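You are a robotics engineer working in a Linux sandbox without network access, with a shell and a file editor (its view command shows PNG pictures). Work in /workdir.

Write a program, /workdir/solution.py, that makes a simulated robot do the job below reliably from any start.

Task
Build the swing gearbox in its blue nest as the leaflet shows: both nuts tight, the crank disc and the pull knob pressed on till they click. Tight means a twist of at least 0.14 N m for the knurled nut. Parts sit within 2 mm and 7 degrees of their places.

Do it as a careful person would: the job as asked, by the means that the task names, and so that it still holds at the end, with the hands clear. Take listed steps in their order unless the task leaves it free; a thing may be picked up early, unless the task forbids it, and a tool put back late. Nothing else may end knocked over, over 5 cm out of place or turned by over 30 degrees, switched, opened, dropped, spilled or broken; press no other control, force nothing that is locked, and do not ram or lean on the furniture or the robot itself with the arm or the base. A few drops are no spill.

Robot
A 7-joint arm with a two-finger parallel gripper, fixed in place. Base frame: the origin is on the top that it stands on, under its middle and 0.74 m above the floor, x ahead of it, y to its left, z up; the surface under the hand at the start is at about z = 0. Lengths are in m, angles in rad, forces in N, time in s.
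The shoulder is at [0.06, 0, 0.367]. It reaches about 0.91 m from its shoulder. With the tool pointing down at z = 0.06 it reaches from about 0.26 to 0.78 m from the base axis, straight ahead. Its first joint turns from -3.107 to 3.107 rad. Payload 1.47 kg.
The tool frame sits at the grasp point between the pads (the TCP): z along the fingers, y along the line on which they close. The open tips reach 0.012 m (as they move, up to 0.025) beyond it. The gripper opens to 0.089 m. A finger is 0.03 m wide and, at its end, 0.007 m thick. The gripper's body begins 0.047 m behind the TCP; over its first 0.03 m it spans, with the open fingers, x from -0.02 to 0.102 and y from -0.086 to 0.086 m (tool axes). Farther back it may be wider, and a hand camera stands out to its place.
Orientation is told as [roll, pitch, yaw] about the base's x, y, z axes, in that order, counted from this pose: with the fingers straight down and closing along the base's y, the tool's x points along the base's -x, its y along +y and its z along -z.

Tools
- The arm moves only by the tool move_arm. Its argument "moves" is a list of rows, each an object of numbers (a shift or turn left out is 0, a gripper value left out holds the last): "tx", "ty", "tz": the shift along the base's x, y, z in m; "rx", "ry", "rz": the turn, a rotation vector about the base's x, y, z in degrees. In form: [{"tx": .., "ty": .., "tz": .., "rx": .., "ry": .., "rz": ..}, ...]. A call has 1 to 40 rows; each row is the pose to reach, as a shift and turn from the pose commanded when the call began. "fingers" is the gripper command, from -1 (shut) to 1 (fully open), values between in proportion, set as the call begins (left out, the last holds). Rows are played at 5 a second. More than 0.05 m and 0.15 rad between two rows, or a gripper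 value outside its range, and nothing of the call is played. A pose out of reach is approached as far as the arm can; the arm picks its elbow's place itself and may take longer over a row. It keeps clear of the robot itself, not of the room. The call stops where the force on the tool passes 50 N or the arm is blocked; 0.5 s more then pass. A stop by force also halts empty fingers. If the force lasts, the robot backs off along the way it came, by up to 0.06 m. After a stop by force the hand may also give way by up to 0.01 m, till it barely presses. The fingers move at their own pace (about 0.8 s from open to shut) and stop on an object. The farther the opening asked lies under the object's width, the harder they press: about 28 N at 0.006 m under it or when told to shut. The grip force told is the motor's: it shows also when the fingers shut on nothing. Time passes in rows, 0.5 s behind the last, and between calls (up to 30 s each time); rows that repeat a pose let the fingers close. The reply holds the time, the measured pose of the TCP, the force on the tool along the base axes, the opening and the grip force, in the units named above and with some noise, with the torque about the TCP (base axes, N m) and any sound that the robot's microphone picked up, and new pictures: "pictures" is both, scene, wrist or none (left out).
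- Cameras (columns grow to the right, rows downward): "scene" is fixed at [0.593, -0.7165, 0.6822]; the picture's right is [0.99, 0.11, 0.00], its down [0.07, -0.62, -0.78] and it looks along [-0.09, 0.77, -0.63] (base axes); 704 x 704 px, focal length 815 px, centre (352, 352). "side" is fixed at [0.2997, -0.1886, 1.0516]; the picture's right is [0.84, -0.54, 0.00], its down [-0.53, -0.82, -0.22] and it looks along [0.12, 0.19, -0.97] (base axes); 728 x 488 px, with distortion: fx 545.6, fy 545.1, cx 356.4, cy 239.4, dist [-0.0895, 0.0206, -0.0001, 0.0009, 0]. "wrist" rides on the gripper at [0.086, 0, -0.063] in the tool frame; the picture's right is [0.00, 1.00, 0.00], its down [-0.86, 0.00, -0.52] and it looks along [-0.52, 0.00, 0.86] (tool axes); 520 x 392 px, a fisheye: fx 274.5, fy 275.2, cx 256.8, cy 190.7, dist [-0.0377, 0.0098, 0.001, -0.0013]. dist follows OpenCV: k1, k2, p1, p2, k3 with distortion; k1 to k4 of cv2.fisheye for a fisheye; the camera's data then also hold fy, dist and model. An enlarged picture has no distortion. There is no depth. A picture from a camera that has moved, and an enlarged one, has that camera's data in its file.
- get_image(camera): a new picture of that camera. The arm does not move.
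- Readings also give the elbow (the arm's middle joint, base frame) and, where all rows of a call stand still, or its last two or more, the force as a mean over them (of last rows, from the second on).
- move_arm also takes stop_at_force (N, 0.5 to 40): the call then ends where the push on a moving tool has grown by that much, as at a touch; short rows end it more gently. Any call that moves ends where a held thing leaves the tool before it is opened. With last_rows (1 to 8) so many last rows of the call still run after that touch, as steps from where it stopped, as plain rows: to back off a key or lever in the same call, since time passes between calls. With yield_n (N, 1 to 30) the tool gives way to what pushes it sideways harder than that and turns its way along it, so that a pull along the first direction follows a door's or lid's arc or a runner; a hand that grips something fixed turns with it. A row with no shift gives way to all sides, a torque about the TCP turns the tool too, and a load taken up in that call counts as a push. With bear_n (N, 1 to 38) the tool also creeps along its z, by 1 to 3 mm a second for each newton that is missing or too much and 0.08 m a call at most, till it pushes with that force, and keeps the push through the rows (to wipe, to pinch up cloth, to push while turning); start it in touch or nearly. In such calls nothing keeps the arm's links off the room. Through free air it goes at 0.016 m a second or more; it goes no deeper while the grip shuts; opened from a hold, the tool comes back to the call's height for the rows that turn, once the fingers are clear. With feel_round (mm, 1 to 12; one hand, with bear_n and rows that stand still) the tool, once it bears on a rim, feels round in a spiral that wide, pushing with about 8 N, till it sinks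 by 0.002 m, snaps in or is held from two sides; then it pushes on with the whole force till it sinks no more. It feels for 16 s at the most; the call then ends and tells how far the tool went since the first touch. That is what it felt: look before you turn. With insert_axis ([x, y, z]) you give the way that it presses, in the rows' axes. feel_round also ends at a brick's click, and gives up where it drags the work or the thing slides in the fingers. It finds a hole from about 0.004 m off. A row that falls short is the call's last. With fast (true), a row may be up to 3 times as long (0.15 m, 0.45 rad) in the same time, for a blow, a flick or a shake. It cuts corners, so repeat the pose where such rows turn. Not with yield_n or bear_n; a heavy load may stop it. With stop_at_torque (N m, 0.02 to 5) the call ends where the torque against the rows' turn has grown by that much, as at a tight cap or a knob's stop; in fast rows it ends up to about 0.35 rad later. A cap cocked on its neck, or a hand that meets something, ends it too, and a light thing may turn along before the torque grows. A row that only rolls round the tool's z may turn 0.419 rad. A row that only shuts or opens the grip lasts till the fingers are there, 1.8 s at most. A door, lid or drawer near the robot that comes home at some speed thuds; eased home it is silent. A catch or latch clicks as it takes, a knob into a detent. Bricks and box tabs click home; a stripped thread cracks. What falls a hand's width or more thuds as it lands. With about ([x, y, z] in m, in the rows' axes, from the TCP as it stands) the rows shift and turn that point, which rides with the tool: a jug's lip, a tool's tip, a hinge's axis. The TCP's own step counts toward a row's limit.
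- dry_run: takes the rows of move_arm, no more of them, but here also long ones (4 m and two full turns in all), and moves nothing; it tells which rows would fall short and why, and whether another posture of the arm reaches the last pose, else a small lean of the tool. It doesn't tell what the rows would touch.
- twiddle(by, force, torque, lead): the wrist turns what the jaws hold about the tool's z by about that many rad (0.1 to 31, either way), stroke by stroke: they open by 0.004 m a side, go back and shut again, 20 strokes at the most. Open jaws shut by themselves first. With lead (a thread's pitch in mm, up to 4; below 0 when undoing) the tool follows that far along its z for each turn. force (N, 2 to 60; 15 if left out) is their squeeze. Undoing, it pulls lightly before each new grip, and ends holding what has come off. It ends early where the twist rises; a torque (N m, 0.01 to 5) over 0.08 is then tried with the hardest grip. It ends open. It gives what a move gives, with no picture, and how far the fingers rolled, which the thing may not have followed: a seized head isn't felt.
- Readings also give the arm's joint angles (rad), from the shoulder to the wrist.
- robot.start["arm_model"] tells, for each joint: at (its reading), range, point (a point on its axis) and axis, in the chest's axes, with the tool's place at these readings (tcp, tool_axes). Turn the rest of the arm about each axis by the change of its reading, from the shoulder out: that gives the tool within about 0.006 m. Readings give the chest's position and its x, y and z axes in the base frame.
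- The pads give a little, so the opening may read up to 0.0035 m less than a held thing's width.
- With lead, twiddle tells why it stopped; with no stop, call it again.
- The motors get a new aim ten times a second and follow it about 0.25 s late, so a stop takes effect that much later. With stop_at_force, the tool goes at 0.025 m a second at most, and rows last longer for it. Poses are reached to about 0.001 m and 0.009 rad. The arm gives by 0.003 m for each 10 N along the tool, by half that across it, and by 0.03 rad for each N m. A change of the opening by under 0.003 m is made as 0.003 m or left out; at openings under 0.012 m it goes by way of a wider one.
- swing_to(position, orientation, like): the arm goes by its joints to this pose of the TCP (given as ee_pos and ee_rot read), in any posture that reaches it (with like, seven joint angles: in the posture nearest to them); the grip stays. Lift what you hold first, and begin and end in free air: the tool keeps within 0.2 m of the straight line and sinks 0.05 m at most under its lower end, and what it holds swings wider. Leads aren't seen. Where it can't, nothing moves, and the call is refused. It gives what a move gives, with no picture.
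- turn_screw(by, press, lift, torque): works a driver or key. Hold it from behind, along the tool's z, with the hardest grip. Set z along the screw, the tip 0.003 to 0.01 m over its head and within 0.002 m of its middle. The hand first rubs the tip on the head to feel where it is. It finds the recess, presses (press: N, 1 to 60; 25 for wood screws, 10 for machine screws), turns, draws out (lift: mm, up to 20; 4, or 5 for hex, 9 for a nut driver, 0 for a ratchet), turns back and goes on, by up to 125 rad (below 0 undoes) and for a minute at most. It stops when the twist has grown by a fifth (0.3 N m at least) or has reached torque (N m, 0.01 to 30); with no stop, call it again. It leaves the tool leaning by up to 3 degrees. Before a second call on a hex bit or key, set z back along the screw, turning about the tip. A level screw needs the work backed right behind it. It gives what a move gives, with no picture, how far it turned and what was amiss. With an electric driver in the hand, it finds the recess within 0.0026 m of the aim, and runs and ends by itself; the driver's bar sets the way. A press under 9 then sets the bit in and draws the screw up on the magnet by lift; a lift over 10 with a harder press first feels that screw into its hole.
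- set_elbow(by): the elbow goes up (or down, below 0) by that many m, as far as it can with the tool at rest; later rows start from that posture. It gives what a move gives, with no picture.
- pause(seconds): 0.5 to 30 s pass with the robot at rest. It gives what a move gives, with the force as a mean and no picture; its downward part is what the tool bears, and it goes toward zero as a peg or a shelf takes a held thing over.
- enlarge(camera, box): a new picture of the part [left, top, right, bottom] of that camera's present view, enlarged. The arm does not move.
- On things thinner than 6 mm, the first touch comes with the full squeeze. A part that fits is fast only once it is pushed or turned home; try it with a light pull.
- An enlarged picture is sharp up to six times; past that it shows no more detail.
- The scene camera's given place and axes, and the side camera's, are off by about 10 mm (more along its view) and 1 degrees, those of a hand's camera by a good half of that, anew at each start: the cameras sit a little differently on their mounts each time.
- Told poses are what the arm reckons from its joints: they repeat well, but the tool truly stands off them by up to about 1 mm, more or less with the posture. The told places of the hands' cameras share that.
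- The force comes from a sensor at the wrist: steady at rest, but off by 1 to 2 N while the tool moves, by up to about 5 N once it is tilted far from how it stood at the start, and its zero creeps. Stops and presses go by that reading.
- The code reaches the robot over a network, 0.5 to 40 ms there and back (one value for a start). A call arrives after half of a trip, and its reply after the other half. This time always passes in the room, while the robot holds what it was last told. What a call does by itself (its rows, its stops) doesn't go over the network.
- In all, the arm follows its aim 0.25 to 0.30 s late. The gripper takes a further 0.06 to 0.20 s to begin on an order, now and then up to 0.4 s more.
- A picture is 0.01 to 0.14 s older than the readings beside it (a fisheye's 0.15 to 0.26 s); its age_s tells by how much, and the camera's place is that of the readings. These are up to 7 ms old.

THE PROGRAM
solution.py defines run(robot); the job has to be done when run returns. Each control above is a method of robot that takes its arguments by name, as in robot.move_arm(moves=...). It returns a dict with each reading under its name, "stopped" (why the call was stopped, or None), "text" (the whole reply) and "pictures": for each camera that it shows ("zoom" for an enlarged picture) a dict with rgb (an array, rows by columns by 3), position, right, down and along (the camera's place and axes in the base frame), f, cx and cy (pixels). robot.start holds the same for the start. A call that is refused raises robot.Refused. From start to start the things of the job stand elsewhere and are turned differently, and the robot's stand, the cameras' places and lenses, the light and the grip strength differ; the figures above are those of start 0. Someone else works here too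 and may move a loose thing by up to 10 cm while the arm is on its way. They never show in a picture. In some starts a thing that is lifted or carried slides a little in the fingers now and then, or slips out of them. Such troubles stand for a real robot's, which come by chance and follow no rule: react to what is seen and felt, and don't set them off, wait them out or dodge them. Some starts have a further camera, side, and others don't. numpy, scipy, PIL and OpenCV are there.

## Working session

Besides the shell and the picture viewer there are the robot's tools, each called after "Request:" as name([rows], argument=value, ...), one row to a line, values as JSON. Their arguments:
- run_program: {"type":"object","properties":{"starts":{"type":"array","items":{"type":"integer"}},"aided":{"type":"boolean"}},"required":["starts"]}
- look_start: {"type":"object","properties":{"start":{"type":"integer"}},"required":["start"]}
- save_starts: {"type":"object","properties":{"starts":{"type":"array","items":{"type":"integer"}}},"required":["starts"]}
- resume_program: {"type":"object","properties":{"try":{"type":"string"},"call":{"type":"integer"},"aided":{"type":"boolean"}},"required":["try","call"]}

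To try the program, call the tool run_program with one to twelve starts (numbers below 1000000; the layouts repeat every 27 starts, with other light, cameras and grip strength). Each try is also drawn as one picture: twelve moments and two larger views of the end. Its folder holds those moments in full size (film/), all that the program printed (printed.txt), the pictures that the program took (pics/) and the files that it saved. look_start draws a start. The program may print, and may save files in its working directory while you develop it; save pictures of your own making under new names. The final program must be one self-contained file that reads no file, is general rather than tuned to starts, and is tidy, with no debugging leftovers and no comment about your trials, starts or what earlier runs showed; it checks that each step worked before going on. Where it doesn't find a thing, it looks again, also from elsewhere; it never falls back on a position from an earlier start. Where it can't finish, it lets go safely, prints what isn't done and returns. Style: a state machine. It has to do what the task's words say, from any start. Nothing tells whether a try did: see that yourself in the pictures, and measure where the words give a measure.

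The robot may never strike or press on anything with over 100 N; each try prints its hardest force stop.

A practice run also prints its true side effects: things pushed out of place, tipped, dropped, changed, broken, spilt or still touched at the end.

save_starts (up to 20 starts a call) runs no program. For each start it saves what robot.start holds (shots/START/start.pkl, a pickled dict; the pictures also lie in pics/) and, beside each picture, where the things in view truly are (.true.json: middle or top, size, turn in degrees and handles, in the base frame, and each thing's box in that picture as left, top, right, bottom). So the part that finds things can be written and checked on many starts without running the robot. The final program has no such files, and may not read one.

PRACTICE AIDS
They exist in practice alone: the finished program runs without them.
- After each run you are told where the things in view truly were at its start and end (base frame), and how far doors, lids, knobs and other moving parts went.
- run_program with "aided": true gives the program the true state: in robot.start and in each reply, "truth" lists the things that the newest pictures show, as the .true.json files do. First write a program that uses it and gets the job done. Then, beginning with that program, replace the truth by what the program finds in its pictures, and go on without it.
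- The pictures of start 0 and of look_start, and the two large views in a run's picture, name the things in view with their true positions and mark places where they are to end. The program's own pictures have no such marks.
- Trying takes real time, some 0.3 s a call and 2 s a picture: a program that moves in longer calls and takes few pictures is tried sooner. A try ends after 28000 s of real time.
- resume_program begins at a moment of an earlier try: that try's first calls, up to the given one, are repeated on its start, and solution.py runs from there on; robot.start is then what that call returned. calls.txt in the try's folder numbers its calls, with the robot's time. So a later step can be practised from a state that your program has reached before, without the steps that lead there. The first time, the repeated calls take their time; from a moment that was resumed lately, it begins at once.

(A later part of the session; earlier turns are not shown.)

```bash
cd /workdir && cat src/h_job.py
```

```text
# ---------------------------------------------------------------- the job

class Job:
    """The state machine. Each state is a method that gives the next state, or raises Trouble."""

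    PATIENCE = 10                               # so many troubles are borne in one step

    def __init__(self, robot):
        self.robot = robot
        self.arm = Arm(robot)
        self.eyes = Eyes(robot, self.arm)
        self.bench = self.planner = None
        self.steps = list(STEPS)                # what is still to be done
        self.troubles = 0
        self.overview = []                      # the first wide views of the bench
        self.leads, self.dismissed = [], []     # places to look at for the part, and those that were in vain
        self.emptied = []                       # places that parts have been taken from
        self.tried = []                         # grips that have failed in this step
        self.lookouts = []                      # points to take wide views of when the leads run out
        self.place, self.views = None, []       # where the part was last seen, and the views of it
        self.approaches = 0                     # how often the hand has been brought near it since
        self.part = self.grip = self.way = self.goal = self.centred = None
        self.height = 0.0                       # how high the part was last seen to stand above its seat
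        self.placed = False                     # whether the part has been left at its seat
        self.fastened = False                   # whether the twist on a nut has risen

    @property
    def step(self):
        return self.steps[0]

    @property
    def kind(self):
        return self.step.kind

    def run(self):
        state, endings = self.start, {self.give_up: self.lower, self.lower: self.finish, self.finish: None}
        while state:
            debug('STATE', state.__name__)
            try:
                state = state()
            except (Trouble, self.robot.Refused, ValueError) as trouble:
                print(f'{state.__name__}: {trouble}')
                debug('TROUBLE', trouble)
                self.troubles += 1
                state = endings.get(state, self.unless_hopeless(self.recover))
        if self.steps:
            print('Not done:', ', '.join(step.kind.name for step in self.steps))
        else:
            print('The gearbox is built.')

    def unless_hopeless(self, state):
        return state if self.troubles < self.PATIENCE else self.give_up

    # -- getting to know the bench

    def start(self):
        arm = self.arm
        arm.line(shifted(arm.aimed, Z * max(0.0, arm.floor + 0.03 - arm.tool[2, 3])), opening=FULL_OPENING)
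        self.place = find_nest(self.eyes.first.values())
        return self.search_nest if self.place is None else self.survey

    def search_nest(self):
        """Looks for the nest from high over the middle of the mat, each time from another side."""
        scene = self.eyes.first['scene']
        mat = scene.ground(np.argwhere(scene.mask('mat'))[::50, ::-1])
        self.eyes.go_and_see(np.median(mat, 0), 0.42, (10, 20), apply(SPINS[self.troubles * 10 % 36], X))
        self.place = find_nest([self.eyes.picture(camera) for camera in self.eyes.first])
        if self.place is None:
            raise Trouble('the nest was not seen')
        return self.survey

    def survey(self):
        """Measures the nest and its plate, the leaflet behind them, and how the hand's camera sits."""
        arm, eyes, nest = self.arm, self.eyes, self.place
        wide, close = [], []
        for side in sorted((nest[:3, 1], -nest[:3, 1]), key=lambda side: side @ arm.tool[:3, 0]):
            eyes.go_and_see(nest[:3, 3], 0.39, (10, 20), side)
            wide.append(eyes.picture())
            nest = find_nest(wide[-1:])
            if nest is None:
                raise Trouble('the nest was not where it had seemed to be')
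            close.append(eyes.close_up(nest[:3, 3], 0.115))
        eyes.trim_by_fingers([eyes.lens, *wide])
        eyes.retrim(eyes.trim, close)
        nest = fit_body(Body(NEST, nest), close, (3 * MM, 3 * MM, MM), (0, 0, 2 * DEG))[0].pose
        self.fence_off(wide, nest)

        eyes.go_and_see(apply(nest, PLATE_TOP * MM * Z), 0.18, (30,))
        close.append(eyes.close_up(apply(nest, PLATE_TOP * MM * Z), 0.1))
        eyes.trim_by_fingers([eyes.lens, *wide, close[-1]])
        eyes.retrim(eyes.trim, close)
        nest = eyes.trim_by_nest(close, [fit_body(Body(NEST, nest), [view], np.array([4, 4, 3]) * MM,
                                                  np.array([0.6, 0.6, 2]) * DEG)[0].pose for view in close])
        eyes.retrim(eyes.trim, wide)
        plate, support = max((fit_body(Body(PLATE, nest @ spin), close, np.array([0.7, 0.7, 0.2]) * MM,
                                       (0, 0, 0.6 * DEG), [Body(NEST, nest)]) for spin in SPINS[::18]),
                             key=lambda result: result[1])
        if support < 0.42:
            raise Trouble('the plate was not seen in the nest')
        nest = min(nest @ SPINS[::18], key=lambda T: twist_between(T, plate.pose))
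        debug('survey', round(support, 2), nest[:3, 3], yaw_of(nest) / DEG, apply(inverse(nest), plate.pose[:3, 3]) / MM, eyes.trim[:3, 3] / MM)
        self.fence_off(wide, nest)
        self.bench = Bench(nest, plate.pose, arm.furniture)
        self.planner, self.overview = Planner(arm, self.bench), wide
        for view in wide:
            self.bench.note(view)
        return self.begin_step

    def fence_off(self, views, nest):
        """Finds the leaflet, on either long side of the nest; from then on the hand may go low."""
        for spin in SPINS[::18]:
            leaflet = find_leaflet(views, nest @ spin)
            if leaflet is not None:
                self.arm.furniture = [Body(LEAFLET.shape, leaflet @ LEAFLET.pose), Body(LEAFLET_BACK, leaflet),
                                      Body(WALLS, nest @ spin)]
                self.arm.work, self.arm.floor = [Body(WORKSPACE, shifted(nest, 0.05 * Z))], Arm.CLUTTER
                return
        raise Trouble('the leaflet was not seen')

    def keep_above(self, part):
        """From now on, free air over the gearbox begins above this part."""
        space = self.arm.work[0].pose
        self.arm.work = [Body(WORKSPACE, shifted(space, Z * max(0.0, part.points[:, 2].max() - space[2, 3])))]

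    # -- finding a part

    def begin_step(self):
        if not self.steps:
            return self.finish
        debug('STEP', self.kind.name)
        self.troubles, self.tried, self.placed, self.fastened = 0, [], False, False
        plate = self.bench.assembly()[0]
        leads = [lead for lead in self.bench.leads(self.kind, self.overview) if plate.distance(lead[:3, 3]) > 3 * MM
                 and all(gap_between(lead, place) > 0.015 for place in self.emptied)]
        return self.seek(leads[:1], (leads + [self.bench.plate])[0][:3, 3])

    def seek(self, leads, near):
        """Sets out the search: these leads, then wide views of a point, of the nest and of all round it."""
        nest = self.bench.nest.pose
        ring = [apply(nest, (x, y, 0)) for x, y in [(0.3, 0.05), (0.3, -0.2), (0, -0.25), (-0.3, -0.2), (-0.3, 0.05)]]
        self.leads, self.dismissed = leads, []
        self.lookouts = [(near * [1, 1, 0], None), (nest[:3, 3], nest[:3, 1]), (nest[:3, 3], -nest[:3, 1]),
                         *[(point, None) for point in ring]]
        return self.find

    def look_round(self):
        """Takes the next wide view, for new leads."""
        if not self.lookouts:
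            self.troubles += 3
            raise Trouble(f'the {self.kind.name} was not found')
        point, facing = self.lookouts.pop(0)
        if self.eyes.try_to_see(point, 0.33, (10, 20), facing):
            close, wide = self.eyes.close_up(point, 0.11), self.eyes.picture()
            self.bench.note(wide)
            for view in (close, wide):
                self.leads += [lead for lead in self.bench.leads(self.kind, [view])
                               if all(gap_between(lead, place) > 0.012 for place in self.dismissed + self.leads)][:2]
        return self.find

    def find(self):
        """Looks closely at the next lead; from three sides if the part may have fallen against something."""
        if not self.leads:
            return self.look_round
        kind, lead = self.kind, self.leads.pop(0)
        self.dismissed.append(lead)
        centre = apply(lead, kind.face * MM * Z)
        cramped = min(body.distance(centre) for body in self.bench.fixtures()) < kind.shape.radius
        sides = SPINS[::12, :3, 0] if self.troubles > (0 if cramped else 2) else [None]
        self.views = [self.eyes.close_up(centre, 0.055 + 0.6 * kind.shape.radius)
                      for side in sides if self.eyes.try_to_see(centre, 0.19, (5, 12), side)]
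        places = self.bench.leads(kind, self.views[:1], 0.3)[:3] if self.views else []
        for self.place in sorted(places, key=lambda place: gap_between(place, lead)):
            self.part, self.approaches = self.bench.identify(kind, self.place, self.views, self.troubles > 0), 0
            if self.part is not None:
                self.bench.note(self.views[0], self.part)
                self.arm.floor = max(Arm.CLUTTER, self.part.points[:, 2].max() + 3 * MM)
                return self.approach
        return self.find

    # -- taking it

    def approach(self):
        """Brings the open hand near the part, and measures the part again from there."""
        arm, kind = self.arm, self.kind
        for self.grip, self.way in self.planner.pickings(self.step, self.part, self.tried)[:20]:
            arm.open_to(self.grip.width + Planner.SLACK)
            if arm.travel(self.way.before, self.way.q):
                break
        else:
            raise Trouble(f'there is no way to take the {kind.name}')
        debug('grip', self.grip.width, round(self.grip.pitch / DEG), round(self.grip.cost, 2), round(self.way.cost, 2), self.way.q)
        self.views.append(self.eyes.close_up(self.part.middle, kind.shape.radius + 0.015))
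        self.part = self.bench.identify(kind, self.place, self.views, self.troubles > 0)
        if self.part is None:
            raise Trouble(f'the {kind.name} is no longer where it was')
        self.goal = min(self.part.pose @ kind.symmetry @ self.grip.tool, key=lambda T: twist_between(T, self.way.goal))
        as_planned = gap_between(self.goal, self.way.goal) < 3.5 * MM and twist_between(self.goal, self.way.goal) < 6 * DEG
        self.approaches += 1
        return self.grasp if as_planned or self.approaches > 2 else self.approach

    def grasp(self):
        """Goes down round the part, pinches it and lifts it."""
        arm, width = self.arm, self.grip.width
        goal = shifted(self.goal, Z * max(0.0, 0.7 * MM - room([self.goal], width, [], 0.0)[0]))
        self.tried.append(self.grip)
        arm.line(shifted(goal, self.way.before[:3, 3] - self.way.goal[:3, 3]))
        arm.feel_to(goal, 1.5 * MM)
        if gap_between(arm.tool, goal) > 2.5 * MM:
            raise Trouble(f'the fingers did not get down round the {self.kind.name}')
        if not arm.pinch(width):
            raise Trouble(f'the fingers did not close on the {self.kind.name}')
        held = inverse(arm.tool) @ self.part.pose
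        arm.load = Body(self.kind.shape, shifted(held, -Y * apply(held, self.grip.middle)[1]))
        self.emptied.append(self.place)
        arm.rise()
        arm.clicked = False
        self.tried.pop()
        return self.carry

    def carry(self):
        """Brings the part over its seat, or goes on to put it down for a better grip."""
        self.check_hold()
        self.way = self.arm.take(self.seatings())
        return self.set_down if self.way is None else self.aim

    def check_hold(self):
        if self.arm.dropped():
            raise Trouble(f'the {self.kind.name} slipped out of the fingers')

    def seatings(self):
        ways = self.planner.seatings(self.step, inverse(self.arm.load.pose), self.grip.width)
        for way in ways:
            way.cost += self.kind.misturn(way.index)
        return [way for way in ways if np.isfinite(way.cost)]

    def measure_load(self):
        """Measures how the part lies in the fingers; gives it where it now is."""
        arm = self.arm
        self.check_hold()
        expected = Body(arm.load.shape, arm.tool @ arm.load.pose)
        view = self.eyes.close_up(expected.middle, expected.shape.radius + 0.01)
        self.check_hold()
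        expected = Body(arm.load.shape, arm.tool @ arm.load.pose)
        trials = [(*fit_body(expected, [view], np.array(shift) * MM, np.array(turn) * DEG, axes=arm.tool[:3, :3]), handicap)
                  for shift, turn, handicap in [((0.6, 0.3, 0.8), (0.15, 0.8, 1), 0), ((2, 0.3, 4), (0.15, 7, 1), 0.1)]]
        held, support, _ = max(trials, key=lambda trial: trial[1] - trial[2])
        debug('held', [(round(t[1], 2), np.round(apply(inverse(arm.tool), t[0].middle) / MM - arm.load.middle / MM, 1), np.round(arm.tool[:3, :3].T @ turn_between(expected.pose, t[0].pose) / DEG, 1)) for t in trials])
        arm.load = Body(held.shape, inverse(arm.tool) @ held.pose)
        return held

    def set_down(self):
        """Puts the part down on a free spot, to take it anew."""
        self.troubles += 1
        self.put_down()
        return self.unless_hopeless(self.seek([self.place], self.place[:3, 3]))

    def put_down(self):
        arm = self.arm
        self.measure_load()
        way = arm.take(self.planner.set_downs(self.kind, arm.load, self.grip.width))
        if way is None:
            raise Trouble(f'there is no free spot for the {self.kind.name}')
        self.check_hold()
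        arm.feel_to(shifted(way.goal, 6 * MM * Z), 0.0)
        arm.feel_to(shifted(way.goal, -4 * MM * Z), 6 * MM, 2 * MM)
        self.place = flat(*apply(arm.tool, arm.load.middle)[:2])
        self.let_go(-arm.tool[:3, 2])

    def let_go(self, direction=Z):
        self.arm.release()
        self.arm.rise(direction)

    # -- seating it

    def landing(self):
        """Where the part comes to rest before it is fastened."""
        return shifted(self.bench.plate @ self.step.seat, self.step.landing * MM * Z)

    def sight(self, blocker):
        centre = apply(self.bench.plate, 0.025 * Z)
        view = self.eyes.close_up(centre, 0.085)
        return view, *self.bench.sight(view, [blocker])

    def aim(self):
        """Measures the held part and its seat with the one camera, and lines them up."""
        arm = self.arm
        held = self.measure_load()
        ways = [way for way in self.seatings() if twist_between(way.goal, arm.tool) < 22 * DEG
                and abs(way.q[4] - arm.q[4]) < 1]
        if not ways:
            raise Trouble(f'the {self.kind.name} lies askew in the fingers')
        self.way = min(ways, key=lambda way: way.cost + 0.05 * twist_between(way.goal, arm.tool) / DEG)
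        on_plate = inverse(self.bench.plate) @ self.way.goal
        _, plate, nest = self.sight(held)
        self.goal, self.centred = plate @ on_plate, nest @ on_plate
        arm.line(arm.cleared([self.goal], Z, arm.opening, arm.load)[0])
        return self.insert

    def insert(self):
        """Lowers the part till it bears; if that is too early, it feels round for the way in."""
        arm, step, goal = self.arm, self.step, self.goal
        self.check_hold()
        entry = shifted(goal, (step.entry - step.landing + 2.5) * MM * Z)
        if gap_between(arm.aimed, entry) > 6 * MM and arm.feel_to(entry, 0.0):
            raise Trouble(f'the {self.kind.name} met something above its place')
        if step.centring and not arm.feel_to(shifted(goal, 5 * MM * Z), 0.0, 2 * MM, (3.5, 10)):
            goal = self.centred
            arm.line(shifted(goal, 5 * MM * Z), stop_at_force=10)
        arm.feel_to(shifted(goal, -4 * MM * Z), 5 * MM, 2 * MM, (3.5, 10))
        if not self.is_down(goal):
            arm.stay(3, bear_n=8, feel_round=3, insert_axis=[0, 0, -1])
            if not self.is_down(goal):
                raise Trouble(f'the {self.kind.name} did not go into its place')
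        self.keep_above(Body(self.kind.shape, self.landing()))
        if step.fastening == 'screw':
            return self.tighten
        self.placed = True
        self.let_go()
        return self.check

    def is_down(self, goal):
        """Whether the held part is as low as it is with the tool at the goal; it may have slid in the fingers."""
        self.check_hold()
        debug('height', round((self.arm.tool[2, 3] - goal[2, 3]) / MM, 1), np.round((self.arm.tool[:2, 3] - goal[:2, 3]) / MM, 1))
        return (self.arm.tool[2, 3] - goal[2, 3] < self.step.slack * MM
                or self.measure_load().pose[2, 3] - self.landing()[2, 3] < (self.step.slack - 0.5) * MM)

    def tighten(self):
        """Runs the nut down its stud till the twist has risen.

        The arm creeps as it rolls to and fro, so it often starts afresh; near its own body, after each stroke.
        """
        arm, square, rolled = self.arm, self.arm.tool, 0.0
        turn = Planner.STROKE if np.linalg.norm((square[:3, 3] - SHOULDER)[:2]) < 0.22 else 4 * Planner.STROKE
        travel = np.clip((square @ arm.load.pose)[2, 3] - self.landing()[2, 3], -self.step.landing * MM, 0.0)
        travel += self.step.landing * MM
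        arm.load, self.placed = None, True
        while True:
            reply = arm.read(self.robot.twiddle(by=turn, force=15, torque=TORQUE, lead=THREAD_PITCH))
            self.fastened, rolled = 'torque' in str(reply['stopped']), rolled + turn
            arm.open_to(self.grip.width + 8 * MM)
            arm.rise()
            if reply['stopped'] or rolled > 20 * np.pi or not arm.travel(self.way.before, self.way.q):
                return self.check
            arm.feel_to(shifted(square, -Z * min(travel, rolled / (2 * np.pi) * THREAD_PITCH * MM)), 1.5 * MM)

    def regrip(self):
        """Takes hold of a nut that is on its stud but not tight."""
        arm, width = self.arm, self.grip.width
        self.troubles += 2
        arm.open_to(width + 8 * MM)
        self.way = arm.take(self.planner.seatings(self.step, self.grip.tool, width))
        if self.way is None or not self.sits():
            return self.check
        goal = shifted(self.way.goal, self.part.pose[:3, 3] - self.landing()[:3, 3])
        arm.feel_to(goal, 1.5 * MM)
        if gap_between(arm.tool, goal) > 2 * MM or not arm.pinch(width):
            self.let_go()
            return self.check
        arm.load = Body(self.kind.shape, inverse(goal) @ self.part.pose)
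        return self.tighten

    def press(self):
        """Presses the cap on from above, ever harder till it clicks. The fingers straddle a crank pin."""
        arm, kind = self.arm, self.kind
        opening, spins = (11 * MM, SPINS[::18]) if kind.mark else (0.0, SPINS)
        height = self.kind.shape.pieces[self.kind.shape.pieces[:, 4] > 5 * MM, 7].max()
        arm.open_to(opening)
        arm.rise()
        way = arm.take(self.planner.pressings(self.part, height, opening, spins))
        if way is None:
            raise Trouble(f'there is no way to press on the {kind.name}')
        arm.feel_to(shifted(way.goal, -4 * MM * Z), 6 * MM, 2 * MM)
        for force in (12, 24, 38, 38):
            if not arm.clicked:
                arm.stay(10, bear_n=force, insert_axis=[0, 0, -1])
        arm.line(way.before)
        if not arm.clicked:
            self.troubles += 3
        return self.check

    def sits(self):
        """Whether the part is seen in its place."""
        step, kind, bench = self.step, self.kind, self.bench
        try:
            view, plate, _ = self.sight(Body(kind.shape, bench.plate @ step.seat))
        except Trouble:
            return False
        seat = plate @ step.seat
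        self.part, support = fit_body(by_mark(kind, Body(kind.shape, seat), [view]), [view], np.array([0.4, 0.4, 2]) * MM,
                                      np.array([1.5, 1.5, 1.5]) * DEG, bench.assembly(plate))
        off = self.part.pose[:3, 3] - seat[:3, 3]
        tilt = angle_between(self.part.pose[:3, 2], seat[:3, 2])
        likeness = likeness_of(kind, self.part, view, bench.resemblance(view, kind))
        debug('check', round(support, 2), round(likeness, 2), np.round(off / MM, 1), round(tilt / DEG, 1), self.fastened)
        self.height = off[2]
        return (support > max(0.35, 0.9 - likeness) and np.linalg.norm(off[:2]) < 1.6 * MM and tilt < 5 * DEG
                and self.height < (1.2 + step.landing) * MM)

    def sits_seen_from(self, side):
        self.arm.open_to(0.06)
        return self.eyes.try_to_see(self.landing()[:3, 3], 0.16, (30, 38), side) and self.sits()

    def check(self):
        """Looks whether the part sits in its place; in doubt, also from other sides."""
        step, kind, bench = self.step, self.kind, self.bench
        if not (self.sits() or any(self.sits_seen_from(bench.plate[:3, :3] @ side) for side in (Y, X, -X))):
            self.placed = False
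            raise Trouble(f'the {kind.name} does not sit in its place')
        self.keep_above(self.part)
        if step.fastening == 'press' and not self.arm.clicked:
            return self.unless_hopeless(self.press)
        if step.fastening == 'screw' and not (self.fastened and self.height < 1.5 * MM):
            return self.unless_hopeless(self.regrip)
        bench.built.append(Body(kind.shape, step.seat))
        self.steps.pop(0)
        return self.begin_step

    # -- ending, well or badly

    def recover(self):
        """Gets the hand into free air, and goes on with what it holds or looks for the part again."""
        arm = self.arm
        if self.bench is None:
            return self.search_nest
        if arm.holds():
            arm.rise()
            return self.carry if self.troubles % 3 else self.set_down
        near = apply(arm.tool, fingertip(arm.opening) * Z)
        self.placed |= arm.load is not None and np.linalg.norm((arm.tool @ arm.load.pose - self.landing())[:2, 3]) < 0.01
        self.let_go()
        return self.check if self.placed else self.seek([], near)

    def give_up(self):
        """Puts whatever is held down on a free spot."""
        if self.arm.holds():
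            self.arm.rise()
            self.put_down()
        return self.finish

    def lower(self):
        """Lowers whatever is held just where it is, till it bears on something."""
        if self.arm.holds():
            self.arm.feel_to(shifted(self.arm.aimed, -Z * self.arm.aimed[2, 3]), np.inf)
        return self.finish

    def finish(self):
        """Takes the hand away."""
        self.let_go()
        self.arm.line(shifted(self.arm.aimed, 0.06 * Z))
        self.arm.open_to(FULL_OPENING)


def run(robot):
    Job(robot).run()
```

Request:
run_program(starts=[293,294,273,278,281,283,289,277,280,285,290,295])

```text
start 293: the program ran to its end; ended at 645 s after 303 calls; force stops 0; side effects: none; picture: runs/024_start293/film.png
truly, at the start (base frame, m): crank gear middle [0.515, 0.031, 0.017], turned -106.0 degrees; idler gear middle [0.449, 0.314, 0.01], turned 36.0 degrees; worm gear middle [0.334, 0.326, 0.018], turned 68.0 degrees; steel worm middle [0.396, 0.159, 0.004], turned 2.0 degrees; gearbox cover middle [0.68, -0.334, 0.014], turned 63.0 degrees; knurled nut middle [0.511, -0.17, 0.006], turned 82.0 degrees; knurled nut middle [0.332, -0.116, 0.006], turned -171.0 degrees; crank disc middle [0.629, -0.073, 0.009], turned -133.0 degrees; pull knob middle [0.587, -0.257, 0.01], turned -79.0 degrees; gearbox plate middle [0.439, -0.051, 0.028], turned -45.0 degrees; gearbox leaflet middle [0.64, 0.137, 0.133], turned -42.0 degrees
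truly, at the end (base frame, m): crank gear middle [0.456, -0.069, 0.031], turned -147.0 degrees; idler gear middle [0.439, -0.051, 0.024], turned -54.0 degrees; worm gear middle [0.42, -0.032, 0.032], turned -16.0 degrees; steel worm middle [0.406, -0.019, 0.028], turned -46.0 degrees; gearbox cover middle [0.438, -0.051, 0.027], turned -45.0 degrees; knurled nut middle [0.485, -0.071, 0.045], turned 87.0 degrees; knurled nut middle [0.417, -0.059, 0.045], turned 178.0 degrees; crank disc middle [0.456, -0.069, 0.049], turned -94.0 degrees; pull knob middle [0.42, -0.032, 0.052], turned 0.0 degrees; gearbox plate middle [0.438, -0.051, 0.028], turned -45.0 degrees; gearbox leaflet middle [0.64, 0.137, 0.133], turned -42.0 degrees
The gearbox is built.

start 294: the program ran to its end; ended at 695 s after 302 calls; force stops 0; side effects: none; picture: runs/024_start294/film.png
truly, at the start (base frame, m): crank gear middle [0.157, 0.433, 0.017], turned -85.0 degrees; idler gear middle [0.204, 0.343, 0.01], turned -77.0 degrees; worm gear middle [0.36, 0.156, 0.018], turned -122.0 degrees; steel worm middle [-0.042, 0.252, 0.004], turned 56.0 degrees; gearbox cover middle [0.495, -0.012, 0.014], turned 153.0 degrees; knurled nut middle [0.432, 0.086, 0.006], turned -52.0 degrees; knurled nut middle [0.266, 0.033, 0.006], turned -80.0 degrees; crank disc middle [0.279, -0.027, 0.009], turned -55.0 degrees; pull knob middle [0.464, -0.174, 0.01], turned 23.0 degrees; gearbox leaflet middle [0.545, 0.196, 0.133], turned -44.0 degrees; gearbox plate middle [0.326, 0.078, 0.028], turned -39.0 degrees
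truly, at the end (base frame, m): crank gear middle [0.346, 0.062, 0.031], turned -95.0 degrees; idler gear middle [0.326, 0.078, 0.024], turned -176.0 degrees; worm gear middle [0.306, 0.094, 0.032], turned 133.0 degrees; gearbox cover middle [0.326, 0.078, 0.027], turned -38.0 degrees; knurled nut middle [0.375, 0.064, 0.045], turned -44.0 degrees; knurled nut middle [0.306, 0.067, 0.045], turned -99.0 degrees; crank disc middle [0.346, 0.062, 0.049], turned -29.0 degrees; pull knob middle [0.306, 0.094, 0.052], turned 25.0 degrees; gearbox plate middle [0.326, 0.078, 0.028], turned -38.0 degrees; gearbox leaflet middle [0.545, 0.196, 0.133], turned -44.0 degrees
The gearbox is built.

start 273: the program ran to its end; ended at 618 s after 288 calls; force stops 0; side effects: none; picture: runs/024_start273/film.png
truly, at the start (base frame, m): crank gear middle [0.356, 0.399, 0.017], turned -81.0 degrees; idler gear middle [0.27, 0.407, 0.01], turned 132.0 degrees; worm gear middle [0.183, 0.457, 0.018], turned -171.0 degrees; steel worm middle [0.105, 0.392, 0.006], turned -159.0 degrees; gearbox cover middle [0.607, 0.417, 0.014], turned -23.0 degrees; knurled nut middle [0.509, 0.285, 0.006], turned -176.0 degrees; knurled nut middle [0.301, 0.22, 0.006], turned -22.0 degrees; crank disc middle [0.513, 0.208, 0.009], turned 137.0 degrees; pull knob middle [0.468, 0.274, 0.01], turned -165.0 degrees; gearbox plate middle [0.336, 0.301, 0.028], turned 0.0 degrees; gearbox leaflet middle [0.351, 0.589, 0.133], turned 0.0 degrees
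truly, at the end (base frame, m): crank gear middle [0.361, 0.302, 0.031], turned -80.0 degrees; idler gear middle [0.335, 0.302, 0.024], turned 120.0 degrees; worm gear middle [0.309, 0.302, 0.032], turned -123.0 degrees; steel worm middle [0.291, 0.302, 0.028], turned 0.0 degrees; gearbox cover middle [0.335, 0.302, 0.027], turned 0.0 degrees; knurled nut middle [0.382, 0.321, 0.045], turned -157.0 degrees; knurled nut middle [0.326, 0.28, 0.045], turned -21.0 degrees; crank disc middle [0.361, 0.302, 0.049], turned -6.0 degrees; pull knob middle [0.309, 0.302, 0.052], turned 175.0 degrees; gearbox plate middle [0.335, 0.302, 0.028], turned 0.0 degrees; gearbox leaflet middle [0.351, 0.589, 0.133], turned 0.0 degrees
The gearbox is built.

start 278: the program ran to its end; ended at 819 s after 335 calls; force stops 0; side effects: none; picture: runs/024_start278/film.png
truly, at the start (base frame, m): crank gear middle [0.345, -0.054, 0.017], turned 98.0 degrees; idler gear middle [0.271, -0.323, 0.01], turned -135.0 degrees; worm gear middle [0.39, 0.102, 0.018], turned -179.0 degrees; steel worm middle [0.21, -0.316, 0.004], turned -152.0 degrees; gearbox cover middle [0.305, -0.45, 0.014], turned -170.0 degrees; knurled nut middle [0.053, -0.285, 0.006], turned -108.0 degrees; knurled nut middle [0.173, -0.469, 0.006], turned 171.0 degrees; crank disc middle [0.285, -0.066, 0.009], turned 39.0 degrees; pull knob middle [0.037, -0.333, 0.01], turned 142.0 degrees; gearbox leaflet middle [0.49, -0.147, 0.133], turned -94.0 degrees; gearbox plate middle [0.204, -0.142, 0.028], turned -94.0 degrees
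truly, at the end (base frame, m): crank gear middle [0.202, -0.168, 0.031], turned 19.0 degrees; idler gear middle [0.204, -0.143, 0.024], turned -153.0 degrees; worm gear middle [0.206, -0.117, 0.032], turned -49.0 degrees; steel worm middle [0.207, -0.098, 0.028], turned 86.0 degrees; gearbox cover middle [0.204, -0.143, 0.027], turned -94.0 degrees; knurled nut middle [0.183, -0.132, 0.045], turned -99.0 degrees; knurled nut middle [0.219, -0.191, 0.045], turned 130.0 degrees; crank disc middle [0.202, -0.168, 0.049], turned -96.0 degrees; pull knob middle [0.206, -0.117, 0.052], turned -128.0 degrees; gearbox plate middle [0.204, -0.143, 0.028], turned -94.0 degrees; gearbox leaflet middle [0.49, -0.147, 0.133], turned -94.0 degrees
aim: the steel worm lies askew in the fingers
aim: the steel worm lies askew in the fingers
The gearbox is built.

start 281: the program ran to its end; ended at 733 s after 388 calls; force stops 0; side effects: none; picture: runs/024_start281/film.png
truly, at the start (base frame, m): crank gear middle [0.356, -0.019, 0.017], turned 80.0 degrees; idler gear middle [0.323, -0.244, 0.01], turned 59.0 degrees; worm gear middle [0.232, 0.167, 0.018], turned 168.0 degrees; steel worm middle [0.15, -0.177, 0.004], turned 110.0 degrees; gearbox cover middle [0.274, -0.516, 0.014], turned -125.0 degrees; knurled nut middle [0.21, -0.412, 0.006], turned 138.0 degrees; knurled nut middle [0.031, -0.229, 0.006], turned 3.0 degrees; crank disc middle [0.138, -0.291, 0.009], turned -65.0 degrees; pull knob middle [0.082, -0.388, 0.01], turned -46.0 degrees; gearbox leaflet middle [0.488, -0.153, 0.133], turned -96.0 degrees; gearbox plate middle [0.219, -0.164, 0.028], turned -97.0 degrees
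truly, at the end (base frame, m): idler gear middle [0.219, -0.164, 0.024], turned -11.0 degrees; worm gear middle [0.222, -0.139, 0.032], turned 128.0 degrees; steel worm middle [0.225, -0.12, 0.028], turned 83.0 degrees; gearbox cover middle [0.219, -0.165, 0.027], turned -97.0 degrees; knurled nut middle [0.232, -0.213, 0.045], turned 104.0 degrees; knurled nut middle [0.199, -0.153, 0.045], turned 38.0 degrees; crank disc middle [0.216, -0.19, 0.049], turned -107.0 degrees; pull knob middle [0.222, -0.139, 0.052], turned 23.0 degrees; gearbox plate middle [0.219, -0.165, 0.028], turned -97.0 degrees; gearbox leaflet middle [0.488, -0.153, 0.133], turned -96.0 degrees
grasp: the fingers did not get down round the steel worm
The gearbox is built.

start 283: the program ran to its end; ended at 666 s after 316 calls; force stops 0; side effects: none; picture: runs/024_start283/film.png
truly, at the start (base frame, m): crank gear middle [0.895, -0.032, 0.017], turned -18.0 degrees; idler gear middle [0.755, -0.036, 0.01], turned 125.0 degrees; worm gear middle [0.637, 0.046, 0.018], turned -88.0 degrees; steel worm middle [0.629, 0.203, 0.004], turned 59.0 degrees; gearbox cover middle [0.428, 0.08, 0.014], turned -115.0 degrees; knurled nut middle [0.66, 0.268, 0.006], turned 163.0 degrees; knurled nut middle [0.58, 0.27, 0.006], turned -4.0 degrees; crank disc middle [0.74, 0.235, 0.009], turned -3.0 degrees; pull knob middle [0.592, 0.07, 0.01], turned 12.0 degrees; gearbox leaflet middle [0.76, -0.199, 0.133], turned 177.0 degrees
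truly, at the end (base frame, m): crank gear middle [0.747, 0.081, 0.031], turned -27.0 degrees; idler gear middle [0.773, 0.08, 0.024], turned 104.0 degrees; worm gear middle [0.799, 0.078, 0.032], turned -46.0 degrees; steel worm middle [0.818, 0.078, 0.028], turned -3.0 degrees; gearbox cover middle [0.773, 0.079, 0.027], turned 178.0 degrees; knurled nut middle [0.783, 0.101, 0.045], turned 174.0 degrees; knurled nut middle [0.725, 0.063, 0.045], turned -72.0 degrees; crank disc middle [0.747, 0.081, 0.049], turned 164.0 degrees; pull knob middle [0.799, 0.078, 0.052], turned 69.0 degrees; gearbox plate middle [0.773, 0.08, 0.028], turned 177.0 degrees; gearbox leaflet middle [0.76, -0.199, 0.133], turned 177.0 degrees
The gearbox is built.

start 289: the program ran to its end; ended at 665 s after 319 calls; force stops 0; side effects: none; picture: runs/024_start289/film.png
truly, at the start (base frame, m): crank gear middle [0.578, 0.544, 0.017], turned -159.0 degrees; idler gear middle [0.768, 0.386, 0.01], turned 160.0 degrees; worm gear middle [0.576, 0.255, 0.018], turned -150.0 degrees; steel worm middle [0.517, 0.238, 0.004], turned 49.0 degrees; gearbox cover middle [0.361, 0.12, 0.014], turned 130.0 degrees; knurled nut middle [0.456, 0.198, 0.006], turned 7.0 degrees; knurled nut middle [0.171, 0.21, 0.006], turned 135.0 degrees; crank disc middle [0.256, 0.155, 0.009], turned 34.0 degrees; pull knob middle [0.337, 0.305, 0.01], turned -28.0 degrees; gearbox plate middle [0.439, 0.286, 0.028], turned -131.0 degrees; gearbox leaflet middle [0.648, 0.102, 0.133], turned -131.0 degrees
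truly, at the end (base frame, m): crank gear middle [0.422, 0.267, 0.031], turned -159.0 degrees; idler gear middle [0.439, 0.286, 0.024], turned -149.0 degrees; worm gear middle [0.456, 0.306, 0.032], turned 163.0 degrees; steel worm middle [0.468, 0.32, 0.028], turned 49.0 degrees; gearbox cover middle [0.439, 0.286, 0.027], turned -131.0 degrees; knurled nut middle [0.422, 0.238, 0.045], turned 30.0 degrees; knurled nut middle [0.429, 0.307, 0.045], turned 125.0 degrees; crank disc middle [0.422, 0.267, 0.049], turned -135.0 degrees; pull knob middle [0.456, 0.306, 0.052], turned -29.0 degrees; gearbox plate middle [0.439, 0.286, 0.028], turned -131.0 degrees; gearbox leaflet middle [0.648, 0.102, 0.133], turned -131.0 degrees
The gearbox is built.

start 277: the program ran to its end; ended at 744 s after 342 calls; force stops 0; side effects: none; picture: runs/024_start277/film.png
truly, at the start (base frame, m): crank gear middle [0.302, -0.116, 0.017], turned 162.0 degrees; idler gear middle [0.376, -0.007, 0.01], turned -20.0 degrees; worm gear middle [0.177, 0.165, 0.018], turned 92.0 degrees; steel worm middle [0.222, -0.315, 0.01], turned -1.0 degrees; gearbox cover middle [0.04, -0.527, 0.014], turned 156.0 degrees; knurled nut middle [0.327, -0.258, 0.006], turned 28.0 degrees; knurled nut middle [0.273, -0.422, 0.006], turned -36.0 degrees; crank disc middle [-0.024, -0.209, 0.009], turned -171.0 degrees; pull knob middle [0.123, -0.437, 0.01], turned -84.0 degrees; gearbox plate middle [0.202, -0.218, 0.028], turned -96.0 degrees
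truly, at the end (base frame, m): crank gear middle [0.2, -0.243, 0.031], turned 131.0 degrees; idler gear middle [0.202, -0.217, 0.024], turned -119.0 degrees; worm gear middle [0.205, -0.191, 0.032], turned -32.0 degrees; steel worm middle [0.207, -0.173, 0.028], turned -96.0 degrees; gearbox cover middle [0.202, -0.217, 0.027], turned -96.0 degrees; knurled nut middle [0.182, -0.206, 0.045], turned -22.0 degrees; knurled nut middle [0.216, -0.266, 0.045], turned 14.0 degrees; crank disc middle [0.2, -0.243, 0.049], turned -96.0 degrees; pull knob middle [0.205, -0.191, 0.052], turned -72.0 degrees; gearbox plate middle [0.202, -0.217, 0.028], turned -96.0 degrees; gearbox leaflet middle [0.473, -0.284, 0.133], turned -93.0 degrees
aim: the steel worm lies askew in the fingers
approach: the crank disc is no longer where it was
The gearbox is built.

start 280: the program ran to its end; ended at 701 s after 358 calls; force stops 0; side effects: none; picture: runs/024_start280/film.png
truly, at the start (base frame, m): crank gear middle [0.102, 0.35, 0.023], turned -130.0 degrees; idler gear middle [0.315, 0.22, 0.01], turned 50.0 degrees; worm gear middle [0.364, 0.175, 0.018], turned -94.0 degrees; steel worm middle [0.199, 0.376, 0.004], turned -155.0 degrees; gearbox cover middle [0.456, -0.141, 0.014], turned 80.0 degrees; knurled nut middle [0.386, 0.013, 0.006], turned 40.0 degrees; knurled nut middle [0.439, 0.056, 0.006], turned 104.0 degrees; crank disc middle [0.336, -0.007, 0.009], turned 154.0 degrees; pull knob middle [0.487, 0.038, 0.01], turned -10.0 degrees; gearbox leaflet middle [0.437, 0.337, 0.133], turned -39.0 degrees; gearbox plate middle [0.244, 0.136, 0.028], turned -41.0 degrees
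truly, at the end (base frame, m): crank gear middle [0.264, 0.119, 0.031], turned 178.0 degrees; idler gear middle [0.244, 0.136, 0.024], turned 19.0 degrees; worm gear middle [0.225, 0.153, 0.032], turned -64.0 degrees; steel worm middle [0.211, 0.166, 0.028], turned -41.0 degrees; gearbox cover middle [0.244, 0.136, 0.027], turned -41.0 degrees; knurled nut middle [0.292, 0.12, 0.045], turned 34.0 degrees; knurled nut middle [0.223, 0.126, 0.045], turned -157.0 degrees; crank disc middle [0.264, 0.119, 0.049], turned -43.0 degrees; pull knob middle [0.225, 0.153, 0.052], turned -30.0 degrees; gearbox plate middle [0.244, 0.136, 0.028], turned -41.0 degrees; gearbox leaflet middle [0.437, 0.337, 0.133], turned -39.0 degrees
The gearbox is built.

start 285: the program ran to its end; ended at 687 s after 317 calls; force stops 0; side effects: none; picture: runs/024_start285/film.png
truly, at the start (base frame, m): crank gear middle [0.021, 0.315, 0.017], turned 110.0 degrees; idler gear middle [0.164, 0.404, 0.01], turned -87.0 degrees; worm gear middle [0.257, 0.296, 0.018], turned -113.0 degrees; steel worm middle [0.299, 0.218, 0.004], turned 74.0 degrees; gearbox cover middle [0.386, 0.173, 0.014], turned -6.0 degrees; knurled nut middle [0.337, 0.28, 0.006], turned 34.0 degrees; knurled nut middle [0.43, -0.069, 0.006], turned 116.0 degrees; crank disc middle [0.319, 0.012, 0.009], turned -7.0 degrees; pull knob middle [0.487, -0.106, 0.01], turned -154.0 degrees; gearbox plate middle [0.264, 0.141, 0.028], turned -41.0 degrees
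truly, at the end (base frame, m): idler gear middle [0.264, 0.141, 0.024], turned -66.0 degrees; steel worm middle [0.23, 0.171, 0.028], turned -41.0 degrees; gearbox cover middle [0.264, 0.141, 0.027], turned -41.0 degrees; knurled nut middle [0.243, 0.131, 0.045], turned 32.0 degrees; knurled nut middle [0.312, 0.125, 0.045], turned 106.0 degrees; crank disc middle [0.284, 0.124, 0.049], turned -57.0 degrees; pull knob middle [0.245, 0.159, 0.052], turned -35.0 degrees; gearbox plate middle [0.264, 0.141, 0.028], turned -41.0 degrees; gearbox leaflet middle [0.479, 0.33, 0.133], turned -41.0 degrees
approach: the pull knob is no longer where it was
The gearbox is built.

start 290: the program ran to its end; ended at 631 s after 293 calls; force stops 0; side effects: none; picture: runs/024_start290/film.png
truly, at the start (base frame, m): crank gear middle [0.504, -0.375, 0.017], turned -11.0 degrees; idler gear middle [0.745, -0.401, 0.01], turned 83.0 degrees; worm gear middle [0.774, -0.271, 0.018], turned -6.0 degrees; steel worm middle [0.239, -0.288, 0.004], turned -165.0 degrees; gearbox cover middle [0.335, -0.375, 0.014], turned 152.0 degrees; knurled nut middle [0.289, -0.189, 0.006], turned -113.0 degrees; knurled nut middle [0.208, -0.167, 0.006], turned -86.0 degrees; crank disc middle [0.192, -0.39, 0.009], turned 4.0 degrees; pull knob middle [0.146, -0.288, 0.01], turned -24.0 degrees; gearbox leaflet middle [0.342, -0.563, 0.133], turned 175.0 degrees; gearbox plate middle [0.418, -0.283, 0.028], turned 176.0 degrees
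truly, at the end (base frame, m): crank gear middle [0.391, -0.282, 0.031], turned -4.0 degrees; idler gear middle [0.418, -0.284, 0.024], turned 18.0 degrees; worm gear middle [0.444, -0.285, 0.032], turned -43.0 degrees; steel worm middle [0.463, -0.286, 0.028], turned 177.0 degrees; gearbox cover middle [0.418, -0.284, 0.027], turned 177.0 degrees; knurled nut middle [0.428, -0.263, 0.045], turned -122.0 degrees; knurled nut middle [0.37, -0.3, 0.045], turned -117.0 degrees; crank disc middle [0.391, -0.282, 0.049], turned -179.0 degrees; pull knob middle [0.444, -0.285, 0.052], turned -13.0 degrees; gearbox plate middle [0.418, -0.284, 0.028], turned 176.0 degrees; gearbox leaflet middle [0.342, -0.563, 0.133], turned 175.0 degrees
The gearbox is built.

start 295: the program ran to its end; ended at 634 s after 290 calls; force stops 0; side effects: none; picture: runs/024_start295/film.png
truly, at the start (base frame, m): crank gear middle [0.413, 0.054, 0.017], turned -83.0 degrees; idler gear middle [0.412, -0.072, 0.01], turned 118.0 degrees; worm gear middle [0.363, -0.277, 0.018], turned 10.0 degrees; steel worm middle [0.245, 0.224, 0.004], turned 149.0 degrees; gearbox cover middle [0.367, -0.373, 0.014], turned 172.0 degrees; knurled nut middle [0.294, -0.304, 0.006], turned -154.0 degrees; knurled nut middle [0.462, -0.266, 0.006], turned 170.0 degrees; crank disc middle [0.501, -0.314, 0.009], turned -79.0 degrees; pull knob middle [0.254, -0.035, 0.01], turned -126.0 degrees; gearbox leaflet middle [0.597, -0.048, 0.133], turned -85.0 degrees; gearbox plate middle [0.32, -0.119, 0.028], turned -84.0 degrees
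truly, at the end (base frame, m): crank gear middle [0.322, -0.145, 0.031], turned -148.0 degrees; idler gear middle [0.319, -0.119, 0.024], turned 86.0 degrees; worm gear middle [0.317, -0.093, 0.032], turned 21.0 degrees; gearbox cover middle [0.319, -0.119, 0.027], turned -84.0 degrees; knurled nut middle [0.343, -0.164, 0.045], turned -96.0 degrees; knurled nut middle [0.297, -0.112, 0.045], turned 118.0 degrees; crank disc middle [0.322, -0.145, 0.049], turned -78.0 degrees; pull knob middle [0.317, -0.093, 0.052], turned -97.0 degrees; gearbox plate middle [0.319, -0.119, 0.028], turned -84.0 degrees; gearbox leaflet middle [0.597, -0.048, 0.133], turned -85.0 degrees
insert: the steel worm did not go into its place
The gearbox is built.
```

View /workdir/runs/024_start295/film.png

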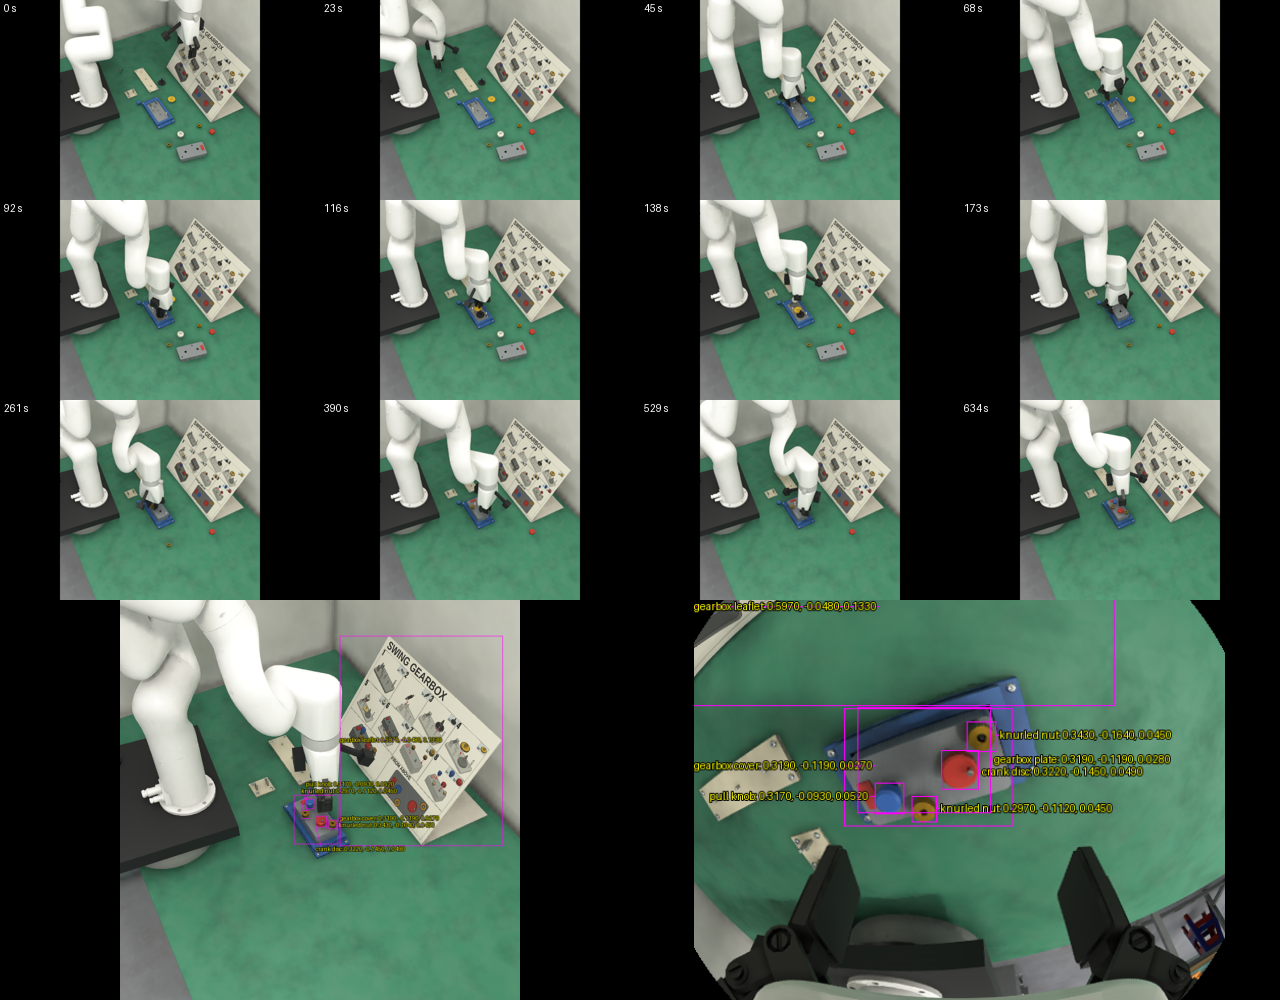

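```bash
cd /workdir && cp solution.py dev/good_024.py.txt && ls runs/024_start295 runs/024_start295/film && grep -n -i "twiddle\|click" runs/024_start295/calls.txt | cut -c1-260 | head -20; ls view | head -50
```

```text
runs/024_start295:
calls.txt
film
film.png
pics
printed.txt
solution.py

runs/024_start295/film:
00_0s.png
01_23s.png
02_45s.png
03_68s.png
04_92s.png
05_116s.png
06_138s.png
07_173s.png
08_261s.png
09_390s.png
10_529s.png
11_634s.png
167:167 224.7 s twiddle
171:171 260.7 s twiddle
176:176 296.8 s twiddle
181:181 334.7 s twiddle
186:186 370.0 s twiddle
207:207 420.3 s twiddle
212:212 456.8 s twiddle
217:217 492.7 s twiddle
222:222 528.8 s twiddle
227:227 559.8 s twiddle
a.png
b.png
c.png
m0.png
m1.png
m2.png
s.png
s1.png
w.png
```

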